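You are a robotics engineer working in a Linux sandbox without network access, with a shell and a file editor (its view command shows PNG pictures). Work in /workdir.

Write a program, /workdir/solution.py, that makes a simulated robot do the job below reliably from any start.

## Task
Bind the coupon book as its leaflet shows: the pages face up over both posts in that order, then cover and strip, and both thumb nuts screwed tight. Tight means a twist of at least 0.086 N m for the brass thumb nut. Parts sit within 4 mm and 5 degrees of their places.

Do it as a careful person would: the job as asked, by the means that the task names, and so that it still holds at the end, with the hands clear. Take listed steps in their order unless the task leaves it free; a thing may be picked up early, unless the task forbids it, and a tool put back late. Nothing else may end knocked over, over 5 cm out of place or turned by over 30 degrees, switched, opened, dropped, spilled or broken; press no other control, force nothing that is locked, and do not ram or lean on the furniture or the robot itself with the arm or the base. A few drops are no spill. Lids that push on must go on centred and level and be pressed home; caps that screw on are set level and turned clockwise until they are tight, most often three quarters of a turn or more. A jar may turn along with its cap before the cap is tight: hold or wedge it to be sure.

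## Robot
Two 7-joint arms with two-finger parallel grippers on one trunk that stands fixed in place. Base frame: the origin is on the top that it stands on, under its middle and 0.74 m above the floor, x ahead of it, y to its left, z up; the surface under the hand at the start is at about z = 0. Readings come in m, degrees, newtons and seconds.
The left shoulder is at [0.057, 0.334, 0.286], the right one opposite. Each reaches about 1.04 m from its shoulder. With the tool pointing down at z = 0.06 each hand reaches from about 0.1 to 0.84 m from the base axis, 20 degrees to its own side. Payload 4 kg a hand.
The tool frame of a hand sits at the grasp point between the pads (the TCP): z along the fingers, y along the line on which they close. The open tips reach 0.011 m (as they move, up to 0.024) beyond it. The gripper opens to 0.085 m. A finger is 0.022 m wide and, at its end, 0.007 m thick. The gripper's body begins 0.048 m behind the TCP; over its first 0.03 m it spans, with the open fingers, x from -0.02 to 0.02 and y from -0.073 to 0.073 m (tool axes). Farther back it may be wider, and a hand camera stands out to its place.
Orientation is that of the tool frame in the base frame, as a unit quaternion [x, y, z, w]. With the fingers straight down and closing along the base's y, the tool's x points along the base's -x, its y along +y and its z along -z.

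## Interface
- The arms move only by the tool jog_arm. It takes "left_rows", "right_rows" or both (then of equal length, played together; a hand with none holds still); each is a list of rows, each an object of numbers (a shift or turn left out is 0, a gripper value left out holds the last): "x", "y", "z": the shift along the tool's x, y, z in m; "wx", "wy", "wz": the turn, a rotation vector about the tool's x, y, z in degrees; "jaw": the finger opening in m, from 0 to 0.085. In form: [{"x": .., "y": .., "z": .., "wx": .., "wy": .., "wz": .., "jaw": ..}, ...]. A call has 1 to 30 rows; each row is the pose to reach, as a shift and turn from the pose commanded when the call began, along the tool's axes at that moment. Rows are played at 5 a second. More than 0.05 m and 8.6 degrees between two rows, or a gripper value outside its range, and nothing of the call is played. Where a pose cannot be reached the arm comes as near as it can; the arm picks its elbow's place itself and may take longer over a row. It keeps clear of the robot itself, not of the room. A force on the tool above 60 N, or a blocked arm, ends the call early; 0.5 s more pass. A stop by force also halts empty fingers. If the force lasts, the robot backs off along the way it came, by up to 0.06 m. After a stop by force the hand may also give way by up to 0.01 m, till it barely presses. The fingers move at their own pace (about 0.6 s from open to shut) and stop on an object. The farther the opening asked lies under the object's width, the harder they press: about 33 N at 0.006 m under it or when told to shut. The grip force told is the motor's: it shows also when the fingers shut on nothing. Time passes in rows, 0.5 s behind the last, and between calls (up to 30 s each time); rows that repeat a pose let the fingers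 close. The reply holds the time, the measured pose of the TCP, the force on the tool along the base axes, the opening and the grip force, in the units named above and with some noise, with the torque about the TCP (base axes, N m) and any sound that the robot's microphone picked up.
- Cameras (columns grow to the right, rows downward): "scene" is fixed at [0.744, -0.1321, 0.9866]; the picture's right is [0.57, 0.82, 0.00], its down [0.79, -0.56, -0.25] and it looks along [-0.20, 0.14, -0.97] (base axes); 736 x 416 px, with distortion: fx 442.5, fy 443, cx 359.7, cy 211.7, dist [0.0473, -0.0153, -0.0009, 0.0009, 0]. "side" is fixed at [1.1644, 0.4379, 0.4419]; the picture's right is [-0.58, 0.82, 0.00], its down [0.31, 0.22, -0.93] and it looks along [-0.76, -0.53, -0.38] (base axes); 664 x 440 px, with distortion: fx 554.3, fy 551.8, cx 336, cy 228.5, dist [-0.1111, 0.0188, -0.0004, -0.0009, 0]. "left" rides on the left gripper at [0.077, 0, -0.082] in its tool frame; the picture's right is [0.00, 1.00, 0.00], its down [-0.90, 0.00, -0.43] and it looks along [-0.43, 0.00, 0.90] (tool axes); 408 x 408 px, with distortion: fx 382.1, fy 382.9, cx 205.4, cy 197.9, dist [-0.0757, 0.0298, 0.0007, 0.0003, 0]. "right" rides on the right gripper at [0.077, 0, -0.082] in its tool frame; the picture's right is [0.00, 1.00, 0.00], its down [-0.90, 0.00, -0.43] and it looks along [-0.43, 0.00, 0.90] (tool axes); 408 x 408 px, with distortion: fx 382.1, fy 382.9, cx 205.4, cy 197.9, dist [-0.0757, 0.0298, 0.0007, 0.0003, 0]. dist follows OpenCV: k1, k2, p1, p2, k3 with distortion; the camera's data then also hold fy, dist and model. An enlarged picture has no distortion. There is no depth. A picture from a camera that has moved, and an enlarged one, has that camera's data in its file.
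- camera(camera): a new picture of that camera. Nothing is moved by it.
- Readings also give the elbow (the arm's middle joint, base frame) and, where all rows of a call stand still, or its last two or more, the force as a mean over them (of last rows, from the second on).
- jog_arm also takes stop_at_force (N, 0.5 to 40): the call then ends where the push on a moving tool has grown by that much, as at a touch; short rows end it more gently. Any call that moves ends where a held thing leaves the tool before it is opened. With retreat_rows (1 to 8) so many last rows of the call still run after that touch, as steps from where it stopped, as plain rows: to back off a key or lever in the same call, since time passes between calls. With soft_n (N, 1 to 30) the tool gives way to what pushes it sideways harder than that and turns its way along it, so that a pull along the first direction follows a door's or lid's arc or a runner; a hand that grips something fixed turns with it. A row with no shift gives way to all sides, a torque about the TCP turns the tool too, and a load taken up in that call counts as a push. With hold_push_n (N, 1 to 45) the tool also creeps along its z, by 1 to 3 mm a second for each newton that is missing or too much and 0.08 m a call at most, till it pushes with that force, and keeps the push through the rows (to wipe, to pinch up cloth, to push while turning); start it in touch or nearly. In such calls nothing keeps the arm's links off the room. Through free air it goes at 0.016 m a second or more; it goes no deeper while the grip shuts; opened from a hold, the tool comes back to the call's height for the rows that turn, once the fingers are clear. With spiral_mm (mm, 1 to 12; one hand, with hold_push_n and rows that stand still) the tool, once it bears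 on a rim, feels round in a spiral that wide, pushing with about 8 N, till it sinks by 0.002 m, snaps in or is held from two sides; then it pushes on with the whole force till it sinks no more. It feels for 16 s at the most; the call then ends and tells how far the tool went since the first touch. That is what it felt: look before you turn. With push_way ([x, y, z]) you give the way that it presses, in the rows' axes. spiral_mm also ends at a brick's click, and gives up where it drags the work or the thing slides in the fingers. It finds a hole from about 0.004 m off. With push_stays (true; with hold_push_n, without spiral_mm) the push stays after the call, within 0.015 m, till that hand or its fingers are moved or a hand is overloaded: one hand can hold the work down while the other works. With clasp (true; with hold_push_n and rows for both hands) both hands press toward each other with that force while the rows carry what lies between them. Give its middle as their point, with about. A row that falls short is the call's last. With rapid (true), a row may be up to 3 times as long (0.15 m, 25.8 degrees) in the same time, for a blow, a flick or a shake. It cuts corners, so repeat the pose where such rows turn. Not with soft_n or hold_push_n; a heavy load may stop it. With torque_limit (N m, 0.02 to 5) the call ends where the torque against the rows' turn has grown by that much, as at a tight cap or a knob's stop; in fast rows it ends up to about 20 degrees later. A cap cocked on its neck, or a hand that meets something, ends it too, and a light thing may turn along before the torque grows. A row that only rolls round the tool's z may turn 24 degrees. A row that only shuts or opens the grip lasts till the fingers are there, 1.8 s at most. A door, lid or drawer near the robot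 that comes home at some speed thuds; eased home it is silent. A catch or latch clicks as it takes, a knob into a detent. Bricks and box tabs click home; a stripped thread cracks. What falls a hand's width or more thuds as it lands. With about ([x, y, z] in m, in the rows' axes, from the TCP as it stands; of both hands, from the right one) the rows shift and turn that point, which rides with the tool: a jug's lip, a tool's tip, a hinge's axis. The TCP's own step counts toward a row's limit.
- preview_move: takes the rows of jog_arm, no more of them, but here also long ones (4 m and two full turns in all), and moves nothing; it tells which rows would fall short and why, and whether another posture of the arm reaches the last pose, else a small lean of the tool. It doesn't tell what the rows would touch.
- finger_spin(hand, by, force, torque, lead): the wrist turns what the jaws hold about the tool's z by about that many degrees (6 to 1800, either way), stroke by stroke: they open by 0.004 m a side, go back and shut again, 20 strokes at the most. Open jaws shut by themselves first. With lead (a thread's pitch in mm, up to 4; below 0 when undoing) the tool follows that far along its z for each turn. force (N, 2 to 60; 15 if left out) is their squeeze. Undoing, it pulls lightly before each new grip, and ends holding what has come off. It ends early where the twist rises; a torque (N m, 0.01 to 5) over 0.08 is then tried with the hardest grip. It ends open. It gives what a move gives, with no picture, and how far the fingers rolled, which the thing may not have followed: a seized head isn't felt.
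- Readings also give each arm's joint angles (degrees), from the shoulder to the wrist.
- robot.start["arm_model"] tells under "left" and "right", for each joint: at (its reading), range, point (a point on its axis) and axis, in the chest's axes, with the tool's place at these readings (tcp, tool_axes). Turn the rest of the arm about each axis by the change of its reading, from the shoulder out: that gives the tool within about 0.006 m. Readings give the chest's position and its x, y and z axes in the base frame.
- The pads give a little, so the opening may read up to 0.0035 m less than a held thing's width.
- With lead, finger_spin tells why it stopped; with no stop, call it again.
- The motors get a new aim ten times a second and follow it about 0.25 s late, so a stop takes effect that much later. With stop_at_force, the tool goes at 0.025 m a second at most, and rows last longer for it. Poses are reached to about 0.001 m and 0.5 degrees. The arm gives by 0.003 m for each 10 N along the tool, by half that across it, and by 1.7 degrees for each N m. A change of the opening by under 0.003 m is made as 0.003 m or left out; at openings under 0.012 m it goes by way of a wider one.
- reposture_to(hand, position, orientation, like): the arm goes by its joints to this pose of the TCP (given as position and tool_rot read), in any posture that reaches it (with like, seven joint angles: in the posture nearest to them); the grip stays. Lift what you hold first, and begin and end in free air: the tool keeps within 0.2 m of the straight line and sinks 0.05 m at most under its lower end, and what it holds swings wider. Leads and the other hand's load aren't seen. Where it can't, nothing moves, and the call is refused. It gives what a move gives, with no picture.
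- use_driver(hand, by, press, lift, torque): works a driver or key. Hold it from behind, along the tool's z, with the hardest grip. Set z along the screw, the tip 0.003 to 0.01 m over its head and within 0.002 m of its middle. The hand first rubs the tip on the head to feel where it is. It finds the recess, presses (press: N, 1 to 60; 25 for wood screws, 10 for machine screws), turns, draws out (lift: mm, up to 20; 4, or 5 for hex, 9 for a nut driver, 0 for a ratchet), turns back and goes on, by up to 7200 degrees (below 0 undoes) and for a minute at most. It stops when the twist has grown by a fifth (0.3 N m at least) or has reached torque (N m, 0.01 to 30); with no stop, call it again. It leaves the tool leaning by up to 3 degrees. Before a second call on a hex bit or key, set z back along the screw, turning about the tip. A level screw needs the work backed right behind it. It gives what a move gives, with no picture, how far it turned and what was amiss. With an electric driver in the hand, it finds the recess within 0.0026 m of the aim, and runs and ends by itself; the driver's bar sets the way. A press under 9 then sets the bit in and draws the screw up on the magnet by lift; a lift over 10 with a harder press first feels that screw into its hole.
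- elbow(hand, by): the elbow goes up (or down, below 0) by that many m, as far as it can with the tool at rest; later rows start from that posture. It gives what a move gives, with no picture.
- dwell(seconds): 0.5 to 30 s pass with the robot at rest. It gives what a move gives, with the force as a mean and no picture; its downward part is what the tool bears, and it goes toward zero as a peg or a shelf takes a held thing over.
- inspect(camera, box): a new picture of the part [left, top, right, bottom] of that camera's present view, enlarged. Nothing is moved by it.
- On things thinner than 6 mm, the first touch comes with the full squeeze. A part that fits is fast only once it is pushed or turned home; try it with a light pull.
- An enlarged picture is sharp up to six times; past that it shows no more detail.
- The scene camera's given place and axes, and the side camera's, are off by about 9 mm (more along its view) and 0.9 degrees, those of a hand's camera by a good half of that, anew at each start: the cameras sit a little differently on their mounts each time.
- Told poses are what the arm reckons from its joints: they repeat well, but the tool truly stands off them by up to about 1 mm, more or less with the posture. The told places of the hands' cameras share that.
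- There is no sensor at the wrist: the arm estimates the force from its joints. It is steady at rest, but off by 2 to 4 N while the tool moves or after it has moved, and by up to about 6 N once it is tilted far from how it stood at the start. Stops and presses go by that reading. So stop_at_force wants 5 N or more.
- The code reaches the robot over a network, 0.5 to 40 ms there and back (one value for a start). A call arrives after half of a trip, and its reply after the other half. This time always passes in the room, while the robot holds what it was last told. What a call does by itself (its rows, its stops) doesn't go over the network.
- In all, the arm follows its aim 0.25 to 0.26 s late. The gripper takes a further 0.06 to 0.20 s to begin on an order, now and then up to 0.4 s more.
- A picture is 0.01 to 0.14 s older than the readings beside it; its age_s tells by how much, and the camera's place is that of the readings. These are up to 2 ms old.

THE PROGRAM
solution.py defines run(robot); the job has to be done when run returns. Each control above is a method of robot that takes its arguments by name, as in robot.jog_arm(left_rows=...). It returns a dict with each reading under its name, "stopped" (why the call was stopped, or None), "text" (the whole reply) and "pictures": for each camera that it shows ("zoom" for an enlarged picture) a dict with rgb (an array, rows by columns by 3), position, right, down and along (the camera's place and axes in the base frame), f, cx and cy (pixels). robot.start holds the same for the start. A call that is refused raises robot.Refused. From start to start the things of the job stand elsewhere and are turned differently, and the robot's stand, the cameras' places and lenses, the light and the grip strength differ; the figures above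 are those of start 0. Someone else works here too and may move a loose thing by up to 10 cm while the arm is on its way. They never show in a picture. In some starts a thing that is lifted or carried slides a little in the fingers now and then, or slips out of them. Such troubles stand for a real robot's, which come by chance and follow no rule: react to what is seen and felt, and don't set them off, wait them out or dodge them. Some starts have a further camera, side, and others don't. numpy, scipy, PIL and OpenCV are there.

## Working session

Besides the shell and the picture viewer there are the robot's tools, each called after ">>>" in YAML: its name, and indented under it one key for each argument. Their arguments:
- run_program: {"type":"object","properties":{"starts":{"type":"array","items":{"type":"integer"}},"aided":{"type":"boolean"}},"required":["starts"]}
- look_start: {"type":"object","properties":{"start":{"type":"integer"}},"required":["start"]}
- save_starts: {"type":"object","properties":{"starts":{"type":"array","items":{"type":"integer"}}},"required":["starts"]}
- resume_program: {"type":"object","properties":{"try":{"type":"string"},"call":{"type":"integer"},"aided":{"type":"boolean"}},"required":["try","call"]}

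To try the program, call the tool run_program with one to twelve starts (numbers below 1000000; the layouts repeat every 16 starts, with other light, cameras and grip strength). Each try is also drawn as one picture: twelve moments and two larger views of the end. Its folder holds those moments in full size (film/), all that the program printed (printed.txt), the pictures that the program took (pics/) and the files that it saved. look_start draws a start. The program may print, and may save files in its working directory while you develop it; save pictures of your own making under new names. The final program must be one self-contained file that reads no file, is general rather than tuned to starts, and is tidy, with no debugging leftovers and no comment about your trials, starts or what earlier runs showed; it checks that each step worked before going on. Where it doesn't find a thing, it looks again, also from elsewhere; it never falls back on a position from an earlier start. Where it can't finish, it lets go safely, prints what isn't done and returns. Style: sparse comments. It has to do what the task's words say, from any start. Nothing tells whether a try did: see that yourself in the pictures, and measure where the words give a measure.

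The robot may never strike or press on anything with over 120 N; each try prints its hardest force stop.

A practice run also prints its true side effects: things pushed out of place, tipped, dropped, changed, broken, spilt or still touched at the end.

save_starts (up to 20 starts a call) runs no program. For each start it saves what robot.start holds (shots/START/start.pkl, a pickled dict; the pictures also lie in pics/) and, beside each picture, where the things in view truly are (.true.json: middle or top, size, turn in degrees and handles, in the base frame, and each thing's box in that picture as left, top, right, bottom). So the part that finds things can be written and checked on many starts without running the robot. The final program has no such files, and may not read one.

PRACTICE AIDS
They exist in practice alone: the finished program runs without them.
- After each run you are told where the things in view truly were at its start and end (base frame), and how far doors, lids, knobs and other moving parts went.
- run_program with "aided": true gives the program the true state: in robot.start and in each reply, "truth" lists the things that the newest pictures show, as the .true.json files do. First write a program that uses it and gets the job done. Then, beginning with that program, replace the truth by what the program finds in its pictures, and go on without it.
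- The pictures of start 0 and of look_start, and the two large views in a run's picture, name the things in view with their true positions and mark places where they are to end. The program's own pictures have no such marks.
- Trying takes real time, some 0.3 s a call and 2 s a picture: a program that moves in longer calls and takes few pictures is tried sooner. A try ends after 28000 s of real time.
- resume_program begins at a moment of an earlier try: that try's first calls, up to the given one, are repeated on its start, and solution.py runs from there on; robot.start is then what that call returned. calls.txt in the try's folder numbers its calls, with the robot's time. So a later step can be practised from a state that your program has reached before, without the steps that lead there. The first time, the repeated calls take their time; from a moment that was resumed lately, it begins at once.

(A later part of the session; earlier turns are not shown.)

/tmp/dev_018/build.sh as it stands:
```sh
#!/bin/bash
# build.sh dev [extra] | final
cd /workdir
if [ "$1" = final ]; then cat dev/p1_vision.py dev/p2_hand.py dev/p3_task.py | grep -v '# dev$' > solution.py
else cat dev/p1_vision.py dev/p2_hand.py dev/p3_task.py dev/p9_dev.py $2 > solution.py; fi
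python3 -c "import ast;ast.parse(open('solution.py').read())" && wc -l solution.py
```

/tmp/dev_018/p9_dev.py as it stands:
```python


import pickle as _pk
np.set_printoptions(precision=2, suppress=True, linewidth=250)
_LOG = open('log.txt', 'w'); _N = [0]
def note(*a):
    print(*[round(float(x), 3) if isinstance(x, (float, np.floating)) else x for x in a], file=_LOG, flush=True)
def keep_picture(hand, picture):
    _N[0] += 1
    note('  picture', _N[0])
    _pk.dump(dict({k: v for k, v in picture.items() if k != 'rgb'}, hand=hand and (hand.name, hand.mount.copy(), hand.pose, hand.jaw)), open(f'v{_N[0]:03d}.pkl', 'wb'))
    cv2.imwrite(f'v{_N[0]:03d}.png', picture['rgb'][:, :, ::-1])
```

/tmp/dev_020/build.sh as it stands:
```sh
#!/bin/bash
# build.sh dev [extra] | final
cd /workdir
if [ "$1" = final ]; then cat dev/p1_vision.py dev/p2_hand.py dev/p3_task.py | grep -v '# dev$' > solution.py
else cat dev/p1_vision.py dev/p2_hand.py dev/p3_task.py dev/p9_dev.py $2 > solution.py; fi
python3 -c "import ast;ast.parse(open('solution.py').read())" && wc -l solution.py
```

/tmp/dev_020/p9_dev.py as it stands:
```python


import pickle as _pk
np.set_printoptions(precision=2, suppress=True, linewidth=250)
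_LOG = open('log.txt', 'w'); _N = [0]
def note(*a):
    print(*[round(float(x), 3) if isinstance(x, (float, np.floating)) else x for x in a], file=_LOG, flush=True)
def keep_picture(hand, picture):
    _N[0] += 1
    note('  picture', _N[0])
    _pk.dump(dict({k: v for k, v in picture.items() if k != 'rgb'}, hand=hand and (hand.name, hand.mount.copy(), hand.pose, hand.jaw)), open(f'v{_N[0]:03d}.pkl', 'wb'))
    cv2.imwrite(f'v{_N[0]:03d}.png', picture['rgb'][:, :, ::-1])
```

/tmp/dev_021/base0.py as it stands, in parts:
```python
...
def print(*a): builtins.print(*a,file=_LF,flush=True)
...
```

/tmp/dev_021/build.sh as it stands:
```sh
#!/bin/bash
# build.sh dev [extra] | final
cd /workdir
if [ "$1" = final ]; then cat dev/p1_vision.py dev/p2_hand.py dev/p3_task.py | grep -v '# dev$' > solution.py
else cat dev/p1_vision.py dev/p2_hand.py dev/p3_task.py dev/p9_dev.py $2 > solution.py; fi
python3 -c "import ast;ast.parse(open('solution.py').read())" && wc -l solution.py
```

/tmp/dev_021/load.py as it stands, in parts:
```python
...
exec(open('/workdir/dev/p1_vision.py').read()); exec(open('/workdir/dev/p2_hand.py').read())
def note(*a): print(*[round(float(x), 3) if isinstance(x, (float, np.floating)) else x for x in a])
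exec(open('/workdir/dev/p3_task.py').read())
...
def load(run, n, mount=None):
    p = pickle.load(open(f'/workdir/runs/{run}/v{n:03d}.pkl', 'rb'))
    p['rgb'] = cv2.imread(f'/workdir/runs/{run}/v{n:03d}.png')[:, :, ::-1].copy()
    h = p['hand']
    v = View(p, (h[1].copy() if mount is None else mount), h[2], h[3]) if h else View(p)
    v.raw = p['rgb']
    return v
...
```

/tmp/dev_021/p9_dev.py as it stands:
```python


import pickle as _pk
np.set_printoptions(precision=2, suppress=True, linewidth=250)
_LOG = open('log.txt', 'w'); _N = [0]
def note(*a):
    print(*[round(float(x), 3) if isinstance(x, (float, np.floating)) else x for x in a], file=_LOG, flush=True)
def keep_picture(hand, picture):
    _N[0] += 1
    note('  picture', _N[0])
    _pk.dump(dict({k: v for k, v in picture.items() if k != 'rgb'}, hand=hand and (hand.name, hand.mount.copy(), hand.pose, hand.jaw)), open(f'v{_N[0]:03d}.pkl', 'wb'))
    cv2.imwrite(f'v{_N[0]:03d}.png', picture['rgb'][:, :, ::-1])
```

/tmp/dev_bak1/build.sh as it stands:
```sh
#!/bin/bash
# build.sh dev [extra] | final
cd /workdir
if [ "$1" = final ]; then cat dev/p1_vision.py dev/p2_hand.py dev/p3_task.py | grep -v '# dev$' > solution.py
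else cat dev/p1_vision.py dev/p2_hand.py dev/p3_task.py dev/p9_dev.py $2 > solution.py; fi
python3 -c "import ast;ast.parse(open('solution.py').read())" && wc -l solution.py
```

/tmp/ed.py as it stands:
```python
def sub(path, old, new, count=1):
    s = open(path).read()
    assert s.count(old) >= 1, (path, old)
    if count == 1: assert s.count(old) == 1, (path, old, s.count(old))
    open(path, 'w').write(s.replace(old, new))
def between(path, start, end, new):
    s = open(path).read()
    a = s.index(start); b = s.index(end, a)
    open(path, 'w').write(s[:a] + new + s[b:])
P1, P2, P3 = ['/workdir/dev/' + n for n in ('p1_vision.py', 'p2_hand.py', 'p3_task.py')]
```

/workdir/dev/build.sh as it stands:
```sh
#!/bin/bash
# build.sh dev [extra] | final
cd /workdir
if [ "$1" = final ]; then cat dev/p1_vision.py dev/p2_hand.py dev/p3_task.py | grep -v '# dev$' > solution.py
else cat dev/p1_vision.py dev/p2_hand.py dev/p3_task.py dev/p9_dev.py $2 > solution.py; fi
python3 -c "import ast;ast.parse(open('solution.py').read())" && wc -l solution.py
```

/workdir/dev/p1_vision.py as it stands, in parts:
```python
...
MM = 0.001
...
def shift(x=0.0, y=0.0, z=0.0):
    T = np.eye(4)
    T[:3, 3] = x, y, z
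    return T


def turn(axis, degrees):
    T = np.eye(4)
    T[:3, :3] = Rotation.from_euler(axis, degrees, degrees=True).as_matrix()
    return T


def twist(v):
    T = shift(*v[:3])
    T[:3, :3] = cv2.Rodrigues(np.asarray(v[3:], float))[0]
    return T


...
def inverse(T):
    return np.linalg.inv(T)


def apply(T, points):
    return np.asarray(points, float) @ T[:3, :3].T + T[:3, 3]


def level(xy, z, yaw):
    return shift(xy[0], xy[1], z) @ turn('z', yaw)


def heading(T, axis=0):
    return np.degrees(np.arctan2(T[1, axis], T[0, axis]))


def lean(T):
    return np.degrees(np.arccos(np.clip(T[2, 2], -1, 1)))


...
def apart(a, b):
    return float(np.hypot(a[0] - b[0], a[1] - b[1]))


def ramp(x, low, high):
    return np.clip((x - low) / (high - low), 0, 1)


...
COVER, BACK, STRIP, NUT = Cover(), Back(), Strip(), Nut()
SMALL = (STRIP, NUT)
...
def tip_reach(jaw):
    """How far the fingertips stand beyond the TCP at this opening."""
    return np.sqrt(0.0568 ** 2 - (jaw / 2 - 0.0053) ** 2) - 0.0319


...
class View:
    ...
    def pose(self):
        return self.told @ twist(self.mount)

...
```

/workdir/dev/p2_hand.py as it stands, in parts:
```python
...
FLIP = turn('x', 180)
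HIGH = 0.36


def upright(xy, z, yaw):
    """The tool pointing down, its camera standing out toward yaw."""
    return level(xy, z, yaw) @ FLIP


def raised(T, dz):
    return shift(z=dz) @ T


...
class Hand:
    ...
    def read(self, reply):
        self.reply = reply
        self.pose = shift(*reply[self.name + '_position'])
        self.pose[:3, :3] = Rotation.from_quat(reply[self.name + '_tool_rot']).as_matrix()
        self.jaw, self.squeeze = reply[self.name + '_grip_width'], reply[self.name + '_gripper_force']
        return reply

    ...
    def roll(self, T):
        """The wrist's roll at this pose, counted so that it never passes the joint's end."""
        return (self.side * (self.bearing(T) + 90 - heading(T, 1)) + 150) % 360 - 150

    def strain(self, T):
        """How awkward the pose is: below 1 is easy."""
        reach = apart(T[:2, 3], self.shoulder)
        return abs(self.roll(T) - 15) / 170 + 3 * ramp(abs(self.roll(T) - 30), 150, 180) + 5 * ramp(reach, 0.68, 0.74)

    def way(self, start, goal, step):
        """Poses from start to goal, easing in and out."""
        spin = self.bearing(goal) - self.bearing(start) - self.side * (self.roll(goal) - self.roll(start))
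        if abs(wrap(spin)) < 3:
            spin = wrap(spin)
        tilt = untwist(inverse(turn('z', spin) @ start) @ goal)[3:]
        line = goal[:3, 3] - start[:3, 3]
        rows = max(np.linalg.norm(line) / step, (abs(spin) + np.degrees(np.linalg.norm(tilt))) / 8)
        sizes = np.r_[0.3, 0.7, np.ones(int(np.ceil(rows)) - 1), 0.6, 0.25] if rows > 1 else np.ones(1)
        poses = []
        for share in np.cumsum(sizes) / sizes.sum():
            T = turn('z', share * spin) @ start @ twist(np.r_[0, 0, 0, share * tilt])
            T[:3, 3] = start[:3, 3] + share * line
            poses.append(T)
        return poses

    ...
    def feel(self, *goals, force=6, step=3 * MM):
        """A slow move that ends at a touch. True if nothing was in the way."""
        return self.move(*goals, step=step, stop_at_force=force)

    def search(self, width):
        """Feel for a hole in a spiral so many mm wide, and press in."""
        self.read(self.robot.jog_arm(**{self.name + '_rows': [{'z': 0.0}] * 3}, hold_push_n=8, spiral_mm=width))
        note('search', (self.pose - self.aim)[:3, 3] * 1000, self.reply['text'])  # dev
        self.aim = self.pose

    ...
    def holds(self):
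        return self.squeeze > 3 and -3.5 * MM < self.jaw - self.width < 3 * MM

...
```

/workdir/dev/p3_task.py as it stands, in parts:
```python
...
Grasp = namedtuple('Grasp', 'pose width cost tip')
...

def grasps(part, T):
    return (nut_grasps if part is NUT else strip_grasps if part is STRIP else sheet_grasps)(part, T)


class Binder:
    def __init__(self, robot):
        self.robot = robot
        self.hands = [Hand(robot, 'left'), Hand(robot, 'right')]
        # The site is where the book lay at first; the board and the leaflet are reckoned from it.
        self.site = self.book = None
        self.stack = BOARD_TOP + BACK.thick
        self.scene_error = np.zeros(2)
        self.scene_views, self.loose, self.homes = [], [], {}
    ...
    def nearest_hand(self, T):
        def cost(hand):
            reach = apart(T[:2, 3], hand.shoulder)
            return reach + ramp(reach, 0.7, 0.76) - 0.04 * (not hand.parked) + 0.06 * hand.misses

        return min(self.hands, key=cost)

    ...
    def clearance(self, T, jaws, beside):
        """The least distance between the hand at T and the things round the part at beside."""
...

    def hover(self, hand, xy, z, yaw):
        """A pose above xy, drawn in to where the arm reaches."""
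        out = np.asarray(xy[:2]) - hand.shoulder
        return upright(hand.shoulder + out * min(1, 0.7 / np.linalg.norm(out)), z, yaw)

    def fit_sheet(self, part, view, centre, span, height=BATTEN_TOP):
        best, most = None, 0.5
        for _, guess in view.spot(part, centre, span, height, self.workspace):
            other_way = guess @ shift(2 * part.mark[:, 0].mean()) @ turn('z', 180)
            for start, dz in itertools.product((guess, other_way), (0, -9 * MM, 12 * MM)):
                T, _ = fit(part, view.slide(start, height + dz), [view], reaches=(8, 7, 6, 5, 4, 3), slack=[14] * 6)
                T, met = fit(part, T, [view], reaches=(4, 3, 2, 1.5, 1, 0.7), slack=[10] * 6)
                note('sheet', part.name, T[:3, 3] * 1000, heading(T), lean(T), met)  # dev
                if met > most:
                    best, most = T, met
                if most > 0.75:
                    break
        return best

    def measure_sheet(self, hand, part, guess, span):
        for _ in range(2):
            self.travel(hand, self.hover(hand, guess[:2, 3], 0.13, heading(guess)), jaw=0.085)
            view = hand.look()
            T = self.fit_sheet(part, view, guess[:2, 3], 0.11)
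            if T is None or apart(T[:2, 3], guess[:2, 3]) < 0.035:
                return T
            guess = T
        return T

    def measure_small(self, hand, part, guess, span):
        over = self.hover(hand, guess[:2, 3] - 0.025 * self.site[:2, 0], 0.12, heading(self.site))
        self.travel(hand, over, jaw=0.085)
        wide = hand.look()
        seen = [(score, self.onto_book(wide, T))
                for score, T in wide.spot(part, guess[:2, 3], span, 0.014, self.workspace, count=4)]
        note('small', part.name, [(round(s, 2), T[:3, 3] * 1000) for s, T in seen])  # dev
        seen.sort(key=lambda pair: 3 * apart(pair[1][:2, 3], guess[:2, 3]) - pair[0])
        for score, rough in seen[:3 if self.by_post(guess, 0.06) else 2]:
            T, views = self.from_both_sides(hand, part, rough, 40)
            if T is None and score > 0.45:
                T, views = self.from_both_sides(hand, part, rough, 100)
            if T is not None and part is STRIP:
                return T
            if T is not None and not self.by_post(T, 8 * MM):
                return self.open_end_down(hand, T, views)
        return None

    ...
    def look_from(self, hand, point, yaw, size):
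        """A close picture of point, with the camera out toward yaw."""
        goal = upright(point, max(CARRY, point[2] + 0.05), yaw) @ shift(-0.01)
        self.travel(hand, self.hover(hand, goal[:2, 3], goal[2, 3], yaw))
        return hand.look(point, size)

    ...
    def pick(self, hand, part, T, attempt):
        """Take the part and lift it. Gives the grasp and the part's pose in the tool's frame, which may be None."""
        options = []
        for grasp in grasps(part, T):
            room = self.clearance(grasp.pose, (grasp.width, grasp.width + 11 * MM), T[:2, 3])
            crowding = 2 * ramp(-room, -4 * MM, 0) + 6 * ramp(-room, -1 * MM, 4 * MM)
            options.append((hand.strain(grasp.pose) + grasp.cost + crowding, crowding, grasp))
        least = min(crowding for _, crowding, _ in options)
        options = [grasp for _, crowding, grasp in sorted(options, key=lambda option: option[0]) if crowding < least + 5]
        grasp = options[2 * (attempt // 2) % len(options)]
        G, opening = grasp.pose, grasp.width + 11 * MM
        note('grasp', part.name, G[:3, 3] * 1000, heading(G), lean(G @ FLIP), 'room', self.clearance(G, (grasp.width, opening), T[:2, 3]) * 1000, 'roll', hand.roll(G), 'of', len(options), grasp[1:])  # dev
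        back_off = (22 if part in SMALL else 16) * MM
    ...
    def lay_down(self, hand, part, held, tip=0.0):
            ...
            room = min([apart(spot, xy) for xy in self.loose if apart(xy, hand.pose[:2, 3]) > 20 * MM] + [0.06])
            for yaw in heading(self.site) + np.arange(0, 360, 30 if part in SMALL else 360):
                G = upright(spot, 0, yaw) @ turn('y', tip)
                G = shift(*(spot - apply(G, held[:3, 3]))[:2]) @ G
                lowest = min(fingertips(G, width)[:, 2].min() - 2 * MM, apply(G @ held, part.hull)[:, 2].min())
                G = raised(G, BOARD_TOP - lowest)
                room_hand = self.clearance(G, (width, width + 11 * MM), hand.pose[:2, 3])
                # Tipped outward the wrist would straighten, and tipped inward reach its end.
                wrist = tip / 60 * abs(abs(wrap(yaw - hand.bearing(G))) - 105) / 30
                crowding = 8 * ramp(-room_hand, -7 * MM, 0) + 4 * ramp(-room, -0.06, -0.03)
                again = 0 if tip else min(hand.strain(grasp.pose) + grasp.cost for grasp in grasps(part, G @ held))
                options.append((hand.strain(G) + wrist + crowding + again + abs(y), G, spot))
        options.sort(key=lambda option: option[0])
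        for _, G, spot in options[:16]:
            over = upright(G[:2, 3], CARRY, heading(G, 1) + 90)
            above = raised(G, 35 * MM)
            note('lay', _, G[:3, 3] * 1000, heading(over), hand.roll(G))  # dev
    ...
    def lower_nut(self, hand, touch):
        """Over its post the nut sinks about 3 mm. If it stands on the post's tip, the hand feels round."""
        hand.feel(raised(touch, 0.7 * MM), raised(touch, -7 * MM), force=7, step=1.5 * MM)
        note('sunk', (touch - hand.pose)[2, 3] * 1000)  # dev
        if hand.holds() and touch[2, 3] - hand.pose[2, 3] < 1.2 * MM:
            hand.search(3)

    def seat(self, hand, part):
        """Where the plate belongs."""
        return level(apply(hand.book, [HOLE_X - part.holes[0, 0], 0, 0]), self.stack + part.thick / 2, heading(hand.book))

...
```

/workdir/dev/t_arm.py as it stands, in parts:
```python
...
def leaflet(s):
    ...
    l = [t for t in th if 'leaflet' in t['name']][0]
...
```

```bash
cd /workdir; cat > /tmp/e.py <<'EOF'
exec(open('/tmp/ed.py').read())
sub(P2, "HIGH = 0.36\n", "HIGH, WRIST, EASY_REACH = 0.36, 0.31, 0.64\n")
between(P2, "    def strain(self", "    def way(", '''    def strain(self, T):
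        """How awkward the pose is: below 1 is easy. A stretched arm would come down on the leaflet."""
        stretch = apart(apply(T, [0, 0, -WRIST]), self.shoulder) - EASY_REACH
        return abs(self.roll(T) - 15) / 170 + 3 * ramp(abs(self.roll(T) - 30), 150, 180) + max(0, 150 * (stretch - 0.015))

    def hover(self, xy, z, yaw):
        """A pose that looks down on xy. Far out it leans, so that the elbow stays bent."""
        out = np.r_[xy[:2] - self.shoulder, 0]
        reach = np.linalg.norm(out)
        tilt = np.arcsin(np.clip((reach - EASY_REACH) / (z + WRIST), 0, 0.4))
        ground = shift(*self.shoulder) @ shift(*out * min(1, (EASY_REACH + 0.16) / reach))
        return ground @ twist(np.r_[0, 0, 0, np.cross(out, [0, 0, 1]) * tilt / reach]) @ upright((0, 0), z, yaw)

''')
between(P3, "    def hover(self", "    def fit_sheet(", "")
sub(P3, "self.hover(hand, guess[:2, 3], 0.13, heading(guess))", "hand.hover(guess[:2, 3], 0.13, heading(guess))")
sub(P3, "self.hover(hand, guess[:2, 3] - 0.025", "hand.hover(guess[:2, 3] - 0.025")
sub(P3, "self.hover(hand, goal[:2, 3], goal[2, 3], yaw)", "hand.hover(goal[:2, 3], goal[2, 3], yaw)")
between(P3, "def grasps(part, T):", "class Binder:", '''def grasps(part, T, far=False):
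    """The ways to take the part. A small one that lies far out may be fetched nearer with the hand leaning."""
    for grasp in (nut_grasps if part is NUT else strip_grasps if part is STRIP else sheet_grasps)(part, T):
        yield grasp
        reach = tip_reach(grasp.width)
        for tip in (-25, -15, 15, 25) if far and part in SMALL else ():
            corner = grasp.pose @ shift(-np.sign(tip) * 7 * MM, 0, reach) @ turn('y', tip)
            yield Grasp(corner @ shift(np.sign(tip) * 11 * MM, 0, -reach), grasp.width, grasp.cost + 1 + abs(tip) / 25,
                        min((grasp.tip or 0) + tip, 62))


''')
sub(P3, "        for grasp in grasps(part, T):\n            room", "        for grasp in grasps(part, T, apart(T[:2, 3], hand.shoulder) > EASY_REACH):\n            room")
sub(P3, "wrist = tip / 60 * abs(", "wrist = abs(tip) / 60 * abs(")
between(P3, "        hand.feel(raised(touch, 0.7 * MM), raised(touch, -7 * MM), force=7", "    def seat(", '''        hand.feel(raised(touch, 0.7 * MM), step=1.5 * MM)
        # The thread taking hold may end the first push early.
        for _ in range(2):
            hand.feel(raised(touch, -7 * MM), force=7, step=1.5 * MM)
            note('sunk', (touch - hand.pose)[2, 3] * 1000)  # dev
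            if not hand.holds() or touch[2, 3] - hand.pose[2, 3] > 1.9 * MM:
                return
        hand.search(3)

''')
sub(P2, "        note('search', (self.pose - self.aim)[:3, 3] * 1000, self.reply['text'])  # dev", "        note('search', (self.pose - self.aim)[:3, 3] * 1000, self.reply['time_s'], self.reply['stopped'])  # dev")
sub(P2, "        self.reply = reply\n", "        self.reply = reply\n        watch(reply)  # dev\n")
EOF
python3 /tmp/e.py; cat >> dev/p9_dev.py <<'EOF'
_seen = set()
def watch(reply):
    for line in reply['text'].split('\n'):
        if ('hardest' in line or 'sound' in line or 'heard' in line) and line not in _seen:
            note('WATCH', reply['time_s'], line)
            if 'hardest' in line: _seen.add(line)
EOF
sed -i 's/^def note(\*a): print/def watch(r): pass\ndef note(*a): print/' dev/load.py
cat > /tmp/t6.py <<'EOF'
exec(open('/workdir/dev/load.py').read())
import json, time
class R: pass
for s in (7, 4, 15, 10):
    r = R(); r.start = pickle.load(open(f'shots/{s}/start.pkl', 'rb'))
    b = Binder(r)
    th = json.load(open(f'shots/{s}/pics/000_scene.true.json'))['things']
    t = [t for t in th if 'back' in t['name']][0]; b.site = b.book = level(t['centre'], 0.0105, t['yaw'] + 90); b.stack = 0.029
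    for t in th:
        if 'nut' not in t['name']: continue
        for name, way in (('up', np.eye(4)), ('side', turn('z', 0) @ turn('y', 90)), ('side2', turn('z', 100) @ turn('y', 90))):
            T = shift(*t['centre'][:2], 0.015 if name == 'up' else 0.0165) @ way
            hand = b.nearest_hand(T)
            if apart(T[:2, 3], hand.shoulder) < 0.62: continue
            t0 = time.time(); options = []
            for grasp in grasps(NUT, T, apart(T[:2, 3], hand.shoulder) > EASY_REACH):
                room = b.clearance(grasp.pose, (grasp.width, grasp.width + 11 * MM), T[:2, 3])
                crowding = 2 * ramp(-room, -4 * MM, 0) + 6 * ramp(-room, -1 * MM, 4 * MM)
                options.append((hand.strain(grasp.pose) + grasp.cost + crowding, crowding, grasp, room))
            c, _, g, room = min(options, key=lambda o: o[0])
            print(s, name, hand.name, round(apart(T[:2, 3], hand.shoulder), 3), 'cost', round(c, 2), 'room', round(room * 1000, 1), 'wrist', round(apart(apply(g.pose, [0, 0, -WRIST]), hand.shoulder), 3), 'lean', round(lean(g.pose @ FLIP)), 'roll', round(hand.roll(g.pose)), g[1:], (inverse(g.pose) @ T)[:3, 3] * 1000, round(time.time() - t0, 1))
        H = hand.hover(T[:2, 3], 0.085, heading(b.site) + 40); print('   hover', H[:3, 3], lean(H @ FLIP), apart(apply(H, [0, 0, -WRIST]), hand.shoulder))
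EOF
python3 /tmp/t6.py
```

```text
   hover [0.53 0.09 0.09] 0.0 0.5327682422967795
7 up right 0.737 cost 1.7 room 9.0 wrist 0.654 lean 15 roll -2 (0.015, 1.6, -15) [ 3.46 -0.   23.77] 0.8
7 side right 0.737 cost 2.87 room 8.5 wrist 0.61 lean 25 roll 163 (0.015, 2.0, 62) [-7.07  0.   21.17] 0.1
7 side2 right 0.737 cost 6.73 room 9.5 wrist 0.654 lean 15 roll -7 (0.012, 6.6, -15) [ 3.2   0.   22.84] 0.1
   hover [ 0.74 -0.13  0.08] 14.180168535501618 0.6400000000000001
   hover [ 0.57 -0.02  0.09] 0.0 0.6045502460507314
   hover [0.57 0.03 0.09] 0.0 0.5913391581825103
   hover [0.55 0.1  0.09] 0.0 0.5488542611659311
4 up left 0.715 cost 1.62 room 9.0 wrist 0.637 lean 15 roll 18 (0.015, 1.6, -15) [ 3.46  0.   23.77] 0.8
4 side left 0.715 cost 2.41 room 8.5 wrist 0.646 lean 15 roll 153 (0.015, 1.6, 62) [-7.77 -0.   20.55] 0.1
4 side2 left 0.715 cost 2.23 room 8.5 wrist 0.639 lean 25 roll 54 (0.015, 2.0, np.float64(36.999999999999986)) [-1.99  0.   25.4 ] 0.1
   hover [0.68 0.02 0.08] 10.960686979702615 0.64
15 up left 0.654 cost 0.04 room 9.0 wrist 0.654 lean 0 roll 21 (0.015, 0.0, None) [ 0.    0.   21.86] 0.7
15 side left 0.654 cost 1.37 room 8.5 wrist 0.655 lean 0 roll 157 (0.015, 0.5, np.float64(61.999999999999986)) [-1.    0.   19.86] 0.1
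15 side2 left 0.654 cost 0.25 room 8.5 wrist 0.652 lean 0 roll 57 (0.015, 0.0, np.float64(61.999999999999986)) [-5.    0.   19.86] 0.1
   hover [0.65 0.07 0.08] 2.0760932113537214 0.6400000000000001
15 up right 0.681 cost 1.61 room 9.0 wrist 0.601 lean 15 roll 17 (0.015, 1.6, -15) [ 3.46  0.   23.77] 0.8
15 side right 0.681 cost 2.4 room 13.9 wrist 0.613 lean 15 roll 152 (0.015, 1.6, 62) [-7.77 -0.   20.55] 0.1
15 side2 right 0.681 cost 2.72 room 8.5 wrist 0.651 lean 25 roll -108 (0.015, 2.0, 62) [-7.07  0.   21.17] 0.1
   hover [ 0.65 -0.02  0.08] 5.890302862323471 0.6399999999999999
   hover [0.57 0.17 0.09] 0.0 0.5391892061234163
   hover [ 0.55 -0.14  0.09] 0.0 0.528500709554869
10 up right 0.622 cost 0.01 room 9.0 wrist 0.622 lean 0 roll 16 (0.015, 0.0, None) [ 0.    0.   21.86] 0.2
10 side right 0.622 cost 0.8 room 8.5 wrist 0.626 lean 0 roll 151 (0.015, 0.0, np.float64(61.999999999999986)) [-5.   -0.   19.86] 0.0
10 side2 right 0.622 cost 0.73 room 8.5 wrist 0.623 lean 0 roll -109 (0.015, 0.0, np.float64(61.999999999999986)) [-5.    0.   19.86] 0.0
   hover [ 0.6  -0.03  0.09] 0.0 0.6216317237722025
   hover [ 0.61 -0.1   0.09] 0.0 0.5960075502877459
```

```bash
cd /workdir; dev/build.sh dev
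```

```text
1487 solution.py
```

>>> run_program:
  starts: [49,55,56,60,61,62,63,52,59,74]

```text
start 49: the program ran to its end; ended at 1012 s after 418 calls; force stops 0; side effects: none; picture: runs/023_start49/film.png
truly, at the start (base frame, m): purple coupon page middle [0.504, 0.167, 0.019], turned 43.0 degrees; blue coupon page middle [0.379, -0.195, 0.019], turned 48.0 degrees; teal coupon page middle [0.69, 0.116, 0.019], turned 47.0 degrees; green coupon page middle [0.328, -0.01, 0.019], turned 42.0 degrees; yellow coupon page middle [0.622, 0.049, 0.019], turned 42.0 degrees; orange coupon page middle [0.261, -0.077, 0.019], turned 47.0 degrees; red coupon page middle [0.572, 0.235, 0.019], turned 48.0 degrees; cream heart cover middle [0.443, -0.125, 0.02], turned 47.0 degrees; walnut binding strip middle [0.512, -0.059, 0.013], turned -113.0 degrees; brass thumb nut middle [0.583, -0.002, 0.015], turned 11.0 degrees; brass thumb nut middle [0.576, -0.088, 0.015], turned 144.0 degrees; coupon book leaflet middle [0.233, 0.245, 0.133], turned 45.0 degrees; coupon book back middle [0.453, 0.042, 0.027], turned 45.0 degrees; coupon book board middle [0.474, 0.021, 0.009], turned 45.0 degrees
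truly, at the end (base frame, m): purple coupon page middle [0.456, 0.039, 0.013], turned 45.0 degrees; blue coupon page middle [0.456, 0.039, 0.015], turned 45.0 degrees; teal coupon page middle [0.456, 0.039, 0.017], turned 45.0 degrees; green coupon page middle [0.456, 0.039, 0.019], turned 45.0 degrees; yellow coupon page middle [0.456, 0.039, 0.021], turned 45.0 degrees; orange coupon page middle [0.456, 0.039, 0.023], turned 45.0 degrees; red coupon page middle [0.455, 0.039, 0.025], turned 45.0 degrees; cream heart cover middle [0.453, 0.042, 0.027], turned 45.0 degrees; walnut binding strip middle [0.41, 0.084, 0.033], turned -135.0 degrees; brass thumb nut middle [0.424, 0.098, 0.043], turned -95.0 degrees; brass thumb nut middle [0.397, 0.071, 0.043], turned 41.0 degrees; coupon book leaflet middle [0.233, 0.245, 0.133], turned 45.0 degrees

start 55: the program ran to its end; ended at 1045 s after 437 calls; force stops 0; side effects: none; picture: runs/023_start55/film.png
truly, at the start (base frame, m): purple coupon page middle [0.328, 0.01, 0.019], turned 133.0 degrees; blue coupon page middle [0.69, -0.116, 0.019], turned 138.0 degrees; teal coupon page middle [0.379, 0.195, 0.019], turned 137.0 degrees; green coupon page middle [0.505, -0.167, 0.019], turned 132.0 degrees; yellow coupon page middle [0.446, 0.128, 0.019], turned 132.0 degrees; orange coupon page middle [0.572, -0.234, 0.019], turned 137.0 degrees; red coupon page middle [0.26, 0.077, 0.019], turned 138.0 degrees; cream heart cover middle [0.62, -0.051, 0.02], turned 137.0 degrees; walnut binding strip middle [0.527, 0.085, 0.013], turned 83.0 degrees; brass thumb nut middle [0.762, -0.119, 0.015], turned -37.0 degrees; brass thumb nut middle [0.573, -0.019, 0.015], turned 95.0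 degrees; coupon book leaflet middle [0.26, -0.226, 0.133], turned 133.0 degrees; coupon book back middle [0.453, -0.042, 0.027], turned 135.0 degrees; coupon book board middle [0.474, -0.021, 0.009], turned 135.0 degrees
truly, at the end (base frame, m): purple coupon page middle [0.455, -0.04, 0.013], turned 135.0 degrees; blue coupon page middle [0.456, -0.04, 0.015], turned 135.0 degrees; teal coupon page middle [0.455, -0.04, 0.017], turned 136.0 degrees; green coupon page middle [0.455, -0.04, 0.019], turned 136.0 degrees; yellow coupon page middle [0.455, -0.04, 0.021], turned 136.0 degrees; orange coupon page middle [0.455, -0.04, 0.023], turned 135.0 degrees; red coupon page middle [0.455, -0.04, 0.025], turned 135.0 degrees; cream heart cover middle [0.453, -0.043, 0.027], turned 135.0 degrees; walnut binding strip middle [0.411, -0.086, 0.033], turned 135.0 degrees; brass thumb nut middle [0.397, -0.072, 0.043], turned 112.0 degrees; brass thumb nut middle [0.424, -0.098, 0.043], turned 75.0 degrees; coupon book leaflet middle [0.26, -0.226, 0.133], turned 133.0 degrees

start 56: the program ran to its end; ended at 993 s after 446 calls; force stops 0; side effects: none; picture: runs/023_start56/film.png
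truly, at the start (base frame, m): purple coupon page middle [0.389, 0.225, 0.019], turned 88.0 degrees; blue coupon page middle [0.555, -0.12, 0.019], turned 93.0 degrees; teal coupon page middle [0.556, 0.32, 0.019], turned 92.0 degrees; green coupon page middle [0.388, -0.025, 0.019], turned 87.0 degrees; yellow coupon page middle [0.556, 0.225, 0.019], turned 87.0 degrees; orange coupon page middle [0.388, -0.12, 0.019], turned 92.0 degrees; red coupon page middle [0.389, 0.32, 0.019], turned 93.0 degrees; cream heart cover middle [0.552, -0.025, 0.02], turned 92.0 degrees; walnut binding strip middle [0.59, 0.046, 0.013], turned -41.0 degrees; brass thumb nut middle [0.529, 0.052, 0.015], turned 95.0 degrees; brass thumb nut middle [0.653, 0.213, 0.006], turned 167.0 degrees; coupon book back middle [0.44, 0.1, 0.027], turned 90.0 degrees; coupon book board middle [0.47, 0.1, 0.009], turned 90.0 degrees; coupon book leaflet middle [0.17, 0.034, 0.133], turned 89.0 degrees
truly, at the end (base frame, m): purple coupon page middle [0.443, 0.099, 0.013], turned 90.0 degrees; blue coupon page middle [0.443, 0.1, 0.015], turned 91.0 degrees; teal coupon page middle [0.443, 0.1, 0.017], turned 90.0 degrees; green coupon page middle [0.443, 0.099, 0.019], turned 90.0 degrees; yellow coupon page middle [0.443, 0.099, 0.021], turned 90.0 degrees; orange coupon page middle [0.443, 0.1, 0.023], turned 90.0 degrees; red coupon page middle [0.443, 0.099, 0.025], turned 90.0 degrees; cream heart cover middle [0.44, 0.099, 0.027], turned 90.0 degrees; walnut binding strip middle [0.38, 0.099, 0.033], turned 90.0 degrees; brass thumb nut middle [0.38, 0.118, 0.043], turned 122.0 degrees; brass thumb nut middle [0.38, 0.08, 0.043], turned 142.0 degrees

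start 60: the program ran to its end; ended at 990 s after 411 calls; force stops 0; side effects: none; picture: runs/023_start60/film.png
truly, at the start (base frame, m): purple coupon page middle [0.389, 0.025, 0.019], turned 88.0 degrees; blue coupon page middle [0.555, -0.32, 0.019], turned 93.0 degrees; teal coupon page middle [0.556, 0.12, 0.019], turned 92.0 degrees; green coupon page middle [0.388, -0.225, 0.019], turned 87.0 degrees; yellow coupon page middle [0.556, 0.025, 0.019], turned 87.0 degrees; orange coupon page middle [0.388, -0.32, 0.019], turned 92.0 degrees; red coupon page middle [0.389, 0.12, 0.019], turned 93.0 degrees; cream heart cover middle [0.552, -0.225, 0.02], turned 92.0 degrees; walnut binding strip middle [0.617, -0.042, 0.013], turned -8.0 degrees; brass thumb nut middle [0.621, -0.392, 0.015], turned -2.0 degrees; brass thumb nut middle [0.543, -0.158, 0.015], turned -108.0 degrees; coupon book back middle [0.44, -0.1, 0.027], turned 90.0 degrees; coupon book board middle [0.47, -0.1, 0.009], turned 90.0 degrees; coupon book leaflet middle [0.176, -0.064, 0.133], turned 90.0 degrees
truly, at the end (base frame, m): purple coupon page middle [0.444, -0.1, 0.013], turned 90.0 degrees; blue coupon page middle [0.444, -0.1, 0.015], turned 90.0 degrees; teal coupon page middle [0.444, -0.1, 0.017], turned 89.0 degrees; green coupon page middle [0.444, -0.1, 0.019], turned 89.0 degrees; yellow coupon page middle [0.444, -0.1, 0.021], turned 89.0 degrees; orange coupon page middle [0.444, -0.1, 0.023], turned 90.0 degrees; red coupon page middle [0.444, -0.1, 0.025], turned 90.0 degrees; cream heart cover middle [0.44, -0.1, 0.027], turned 90.0 degrees; walnut binding strip middle [0.38, -0.1, 0.033], turned -91.0 degrees; brass thumb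 nut middle [0.38, -0.118, 0.043], turned -45.0 degrees; brass thumb nut middle [0.38, -0.08, 0.043], turned -156.0 degrees

start 61: the program ran to its end; ended at 1172 s after 488 calls; force stops 0; side effects: none; picture: runs/023_start61/film.png
truly, at the start (base frame, m): purple coupon page middle [0.504, 0.167, 0.019], turned 43.0 degrees; blue coupon page middle [0.379, -0.195, 0.019], turned 48.0 degrees; teal coupon page middle [0.69, 0.116, 0.019], turned 47.0 degrees; green coupon page middle [0.328, -0.01, 0.019], turned 42.0 degrees; yellow coupon page middle [0.622, 0.049, 0.019], turned 42.0 degrees; orange coupon page middle [0.261, -0.077, 0.019], turned 47.0 degrees; red coupon page middle [0.572, 0.235, 0.019], turned 48.0 degrees; cream heart cover middle [0.443, -0.125, 0.02], turned 47.0 degrees; walnut binding strip middle [0.515, -0.065, 0.013], turned -123.0 degrees; brass thumb nut middle [0.294, -0.231, 0.015], turned 116.0 degrees; brass thumb nut middle [0.578, -0.081, 0.015], turned 41.0 degrees; coupon book leaflet middle [0.275, 0.237, 0.133], turned 40.0 degrees; coupon book board middle [0.474, 0.021, 0.009], turned 45.0 degrees; coupon book back middle [0.453, 0.042, 0.027], turned 45.0 degrees
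truly, at the end (base frame, m): purple coupon page middle [0.455, 0.041, 0.013], turned 45.0 degrees; blue coupon page middle [0.456, 0.041, 0.015], turned 46.0 degrees; teal coupon page middle [0.455, 0.041, 0.017], turned 46.0 degrees; green coupon page middle [0.456, 0.041, 0.019], turned 46.0 degrees; yellow coupon page middle [0.455, 0.04, 0.021], turned 45.0 degrees; orange coupon page middle [0.455, 0.04, 0.023], turned 45.0 degrees; red coupon page middle [0.455, 0.04, 0.025], turned 45.0 degrees; cream heart cover middle [0.453, 0.043, 0.027], turned 45.0 degrees; walnut binding strip middle [0.41, 0.086, 0.033], turned -135.0 degrees; brass thumb nut middle [0.424, 0.099, 0.043], turned 8.0 degrees; brass thumb nut middle [0.397, 0.072, 0.043], turned -65.0 degrees; coupon book leaflet middle [0.272, 0.237, 0.133], turned 40.0 degrees

start 62: the program ran to its end; ended at 1027 s after 416 calls; force stops 0; side effects: none; picture: runs/023_start62/film.png
truly, at the start (base frame, m): purple coupon page middle [0.504, 0.167, 0.019], turned 43.0 degrees; blue coupon page middle [0.379, -0.195, 0.019], turned 48.0 degrees; teal coupon page middle [0.69, 0.116, 0.019], turned 47.0 degrees; green coupon page middle [0.328, -0.01, 0.019], turned 42.0 degrees; yellow coupon page middle [0.622, 0.049, 0.019], turned 42.0 degrees; orange coupon page middle [0.261, -0.077, 0.019], turned 47.0 degrees; red coupon page middle [0.572, 0.235, 0.019], turned 48.0 degrees; cream heart cover middle [0.443, -0.125, 0.02], turned 47.0 degrees; walnut binding strip middle [0.503, -0.081, 0.013], turned -140.0 degrees; brass thumb nut middle [0.634, -0.054, 0.015], turned -11.0 degrees; brass thumb nut middle [0.576, -0.078, 0.015], turned 130.0 degrees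; coupon book leaflet middle [0.256, 0.222, 0.133], turned 48.0 degrees; coupon book back middle [0.453, 0.042, 0.027], turned 45.0 degrees; coupon book board middle [0.474, 0.021, 0.009], turned 45.0 degrees
truly, at the end (base frame, m): purple coupon page middle [0.456, 0.04, 0.013], turned 45.0 degrees; blue coupon page middle [0.456, 0.04, 0.015], turned 45.0 degrees; teal coupon page middle [0.456, 0.04, 0.017], turned 46.0 degrees; green coupon page middle [0.456, 0.04, 0.019], turned 45.0 degrees; yellow coupon page middle [0.455, 0.04, 0.021], turned 45.0 degrees; orange coupon page middle [0.455, 0.04, 0.023], turned 45.0 degrees; red coupon page middle [0.455, 0.04, 0.025], turned 45.0 degrees; cream heart cover middle [0.453, 0.043, 0.027], turned 45.0 degrees; walnut binding strip middle [0.41, 0.084, 0.033], turned 45.0 degrees; brass thumb nut middle [0.397, 0.071, 0.043], turned -122.0 degrees; brass thumb nut middle [0.424, 0.098, 0.043], turned 19.0 degrees; coupon book leaflet middle [0.256, 0.222, 0.133], turned 48.0 degrees; old order card middle [-0.025, 0.548, 0.161], turned 48.0 degrees

start 63: the program ran to its end; ended at 1076 s after 466 calls; force stops 0; side effects: none; picture: runs/023_start63/film.png
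truly, at the start (base frame, m): purple coupon page middle [0.389, 0.225, 0.019], turned 88.0 degrees; blue coupon page middle [0.555, -0.12, 0.019], turned 93.0 degrees; teal coupon page middle [0.556, 0.32, 0.019], turned 92.0 degrees; green coupon page middle [0.388, -0.025, 0.019], turned 87.0 degrees; yellow coupon page middle [0.556, 0.225, 0.019], turned 87.0 degrees; orange coupon page middle [0.388, -0.12, 0.019], turned 92.0 degrees; red coupon page middle [0.389, 0.32, 0.019], turned 93.0 degrees; cream heart cover middle [0.552, -0.025, 0.02], turned 92.0 degrees; walnut binding strip middle [0.657, 0.073, 0.008], turned -85.0 degrees; brass thumb nut middle [0.656, -0.011, 0.007], turned 86.0 degrees; brass thumb nut middle [0.57, 0.168, 0.015], turned -98.0 degrees; coupon book leaflet middle [0.178, 0.017, 0.133], turned 94.0 degrees; coupon book back middle [0.44, 0.1, 0.027], turned 90.0 degrees; coupon book board middle [0.47, 0.1, 0.009], turned 90.0 degrees
truly, at the end (base frame, m): purple coupon page middle [0.445, 0.101, 0.013], turned 90.0 degrees; blue coupon page middle [0.444, 0.1, 0.015], turned 89.0 degrees; teal coupon page middle [0.444, 0.099, 0.017], turned 89.0 degrees; green coupon page middle [0.445, 0.1, 0.019], turned 90.0 degrees; yellow coupon page middle [0.445, 0.1, 0.021], turned 90.0 degrees; orange coupon page middle [0.444, 0.1, 0.023], turned 90.0 degrees; red coupon page middle [0.444, 0.1, 0.025], turned 90.0 degrees; cream heart cover middle [0.441, 0.1, 0.027], turned 90.0 degrees; walnut binding strip middle [0.381, 0.1, 0.033], turned -90.0 degrees; brass thumb nut middle [0.381, 0.081, 0.043], turned -148.0 degrees; brass thumb nut middle [0.381, 0.119, 0.043], turned -87.0 degrees

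start 52: the program ran to its end; ended at 1023 s after 432 calls; force stops 0; side effects: none; picture: runs/023_start52/film.png
truly, at the start (base frame, m): purple coupon page middle [0.328, 0.009, 0.019], turned 133.0 degrees; blue coupon page middle [0.69, -0.116, 0.019], turned 138.0 degrees; teal coupon page middle [0.379, 0.195, 0.019], turned 137.0 degrees; green coupon page middle [0.505, -0.167, 0.019], turned 132.0 degrees; yellow coupon page middle [0.446, 0.127, 0.019], turned 132.0 degrees; orange coupon page middle [0.572, -0.234, 0.019], turned 137.0 degrees; red coupon page middle [0.26, 0.077, 0.019], turned 138.0 degrees; cream heart cover middle [0.62, -0.052, 0.02], turned 137.0 degrees; walnut binding strip middle [0.566, 0.033, 0.013], turned 59.0 degrees; brass thumb nut middle [0.553, 0.099, 0.015], turned -169.0 degrees; brass thumb nut middle [0.695, 0.011, 0.006], turned 146.0 degrees; coupon book back middle [0.453, -0.042, 0.027], turned 135.0 degrees; coupon book board middle [0.474, -0.021, 0.009], turned 135.0 degrees; coupon book leaflet middle [0.241, -0.183, 0.133], turned 135.0 degrees
truly, at the end (base frame, m): purple coupon page middle [0.455, -0.041, 0.013], turned 135.0 degrees; blue coupon page middle [0.455, -0.041, 0.015], turned 135.0 degrees; teal coupon page middle [0.455, -0.041, 0.017], turned 136.0 degrees; green coupon page middle [0.455, -0.04, 0.019], turned 135.0 degrees; yellow coupon page middle [0.455, -0.041, 0.021], turned 135.0 degrees; orange coupon page middle [0.455, -0.041, 0.023], turned 135.0 degrees; red coupon page middle [0.454, -0.04, 0.025], turned 136.0 degrees; cream heart cover middle [0.452, -0.044, 0.027], turned 135.0 degrees; walnut binding strip middle [0.41, -0.086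, 0.033], turned 135.0 degrees; brass thumb nut middle [0.424, -0.099, 0.043], turned -98.0 degrees; brass thumb nut middle [0.397, -0.072, 0.043], turned 82.0 degrees; coupon book leaflet middle [0.241, -0.183, 0.133], turned 135.0 degrees

start 59: the program ran to its end; ended at 990 s after 409 calls; force stops 0; side effects: none; picture: runs/023_start59/film.png
truly, at the start (base frame, m): purple coupon page middle [0.292, 0.045, 0.019], turned 133.0 degrees; blue coupon page middle [0.654, -0.081, 0.019], turned 138.0 degrees; teal coupon page middle [0.343, 0.23, 0.019], turned 137.0 degrees; green coupon page middle [0.469, -0.132, 0.019], turned 132.0 degrees; yellow coupon page middle [0.411, 0.163, 0.019], turned 132.0 degrees; orange coupon page middle [0.536, -0.199, 0.019], turned 137.0 degrees; red coupon page middle [0.225, 0.112, 0.019], turned 138.0 degrees; cream heart cover middle [0.585, -0.016, 0.02], turned 137.0 degrees; walnut binding strip middle [0.549, 0.117, 0.013], turned -10.0 degrees; brass thumb nut middle [0.526, 0.037, 0.015], turned -109.0 degrees; brass thumb nut middle [0.495, 0.052, 0.015], turned -96.0 degrees; coupon book back middle [0.417, -0.007, 0.027], turned 135.0 degrees; coupon book leaflet middle [0.23, -0.192, 0.133], turned 139.0 degrees; coupon book board middle [0.438, 0.014, 0.009], turned 135.0 degrees
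truly, at the end (base frame, m): purple coupon page middle [0.42, -0.004, 0.013], turned 135.0 degrees; blue coupon page middle [0.42, -0.004, 0.015], turned 135.0 degrees; teal coupon page middle [0.419, -0.004, 0.017], turned 135.0 degrees; green coupon page middle [0.42, -0.004, 0.019], turned 135.0 degrees; yellow coupon page middle [0.42, -0.004, 0.021], turned 135.0 degrees; orange coupon page middle [0.42, -0.004, 0.023], turned 135.0 degrees; red coupon page middle [0.42, -0.004, 0.025], turned 135.0 degrees; cream heart cover middle [0.417, -0.007, 0.027], turned 135.0 degrees; walnut binding strip middle [0.374, -0.049, 0.033], turned 135.0 degrees; brass thumb nut middle [0.389, -0.062, 0.043], turned -42.0 degrees; brass thumb nut middle [0.362, -0.035, 0.043], turned 48.0 degrees; sleeved sticker pack middle [0.159, -0.732, 0.162], turned 135.0 degrees; coupon book leaflet middle [0.23, -0.192, 0.133], turned 139.0 degrees

start 74: the program ran to its end; ended at 1083 s after 453 calls; force stops 0; side effects: none; picture: runs/023_start74/film.png
truly, at the start (base frame, m): purple coupon page middle [0.504, 0.167, 0.019], turned 43.0 degrees; blue coupon page middle [0.379, -0.195, 0.019], turned 48.0 degrees; teal coupon page middle [0.69, 0.116, 0.019], turned 47.0 degrees; green coupon page middle [0.328, -0.01, 0.019], turned 42.0 degrees; yellow coupon page middle [0.622, 0.049, 0.019], turned 42.0 degrees; orange coupon page middle [0.261, -0.077, 0.019], turned 47.0 degrees; red coupon page middle [0.572, 0.235, 0.019], turned 48.0 degrees; cream heart cover middle [0.443, -0.125, 0.02], turned 47.0 degrees; walnut binding strip middle [0.549, -0.141, 0.013], turned 153.0 degrees; brass thumb nut middle [0.602, -0.035, 0.015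], turned -38.0 degrees; brass thumb nut middle [0.606, -0.102, 0.007], turned 42.0 degrees; coupon book leaflet middle [0.221, 0.253, 0.133], turned 44.0 degrees; coupon book back middle [0.453, 0.042, 0.027], turned 45.0 degrees; coupon book board middle [0.474, 0.021, 0.009], turned 45.0 degrees
truly, at the end (base frame, m): purple coupon page middle [0.456, 0.04, 0.013], turned 46.0 degrees; blue coupon page middle [0.456, 0.04, 0.015], turned 46.0 degrees; teal coupon page middle [0.456, 0.039, 0.017], turned 45.0 degrees; green coupon page middle [0.456, 0.04, 0.019], turned 46.0 degrees; yellow coupon page middle [0.456, 0.04, 0.021], turned 46.0 degrees; orange coupon page middle [0.456, 0.039, 0.023], turned 45.0 degrees; red coupon page middle [0.456, 0.039, 0.025], turned 45.0 degrees; cream heart cover middle [0.454, 0.042, 0.027], turned 45.0 degrees; walnut binding strip middle [0.411, 0.084, 0.033], turned 45.0 degrees; brass thumb nut middle [0.424, 0.098, 0.043], turned -137.0 degrees; brass thumb nut middle [0.398, 0.071, 0.043], turned -78.0 degrees; coupon book leaflet middle [0.221, 0.253, 0.133], turned 44.0 degrees; old order card middle [-0.025, 0.548, 0.161], turned 48.0 degrees
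```

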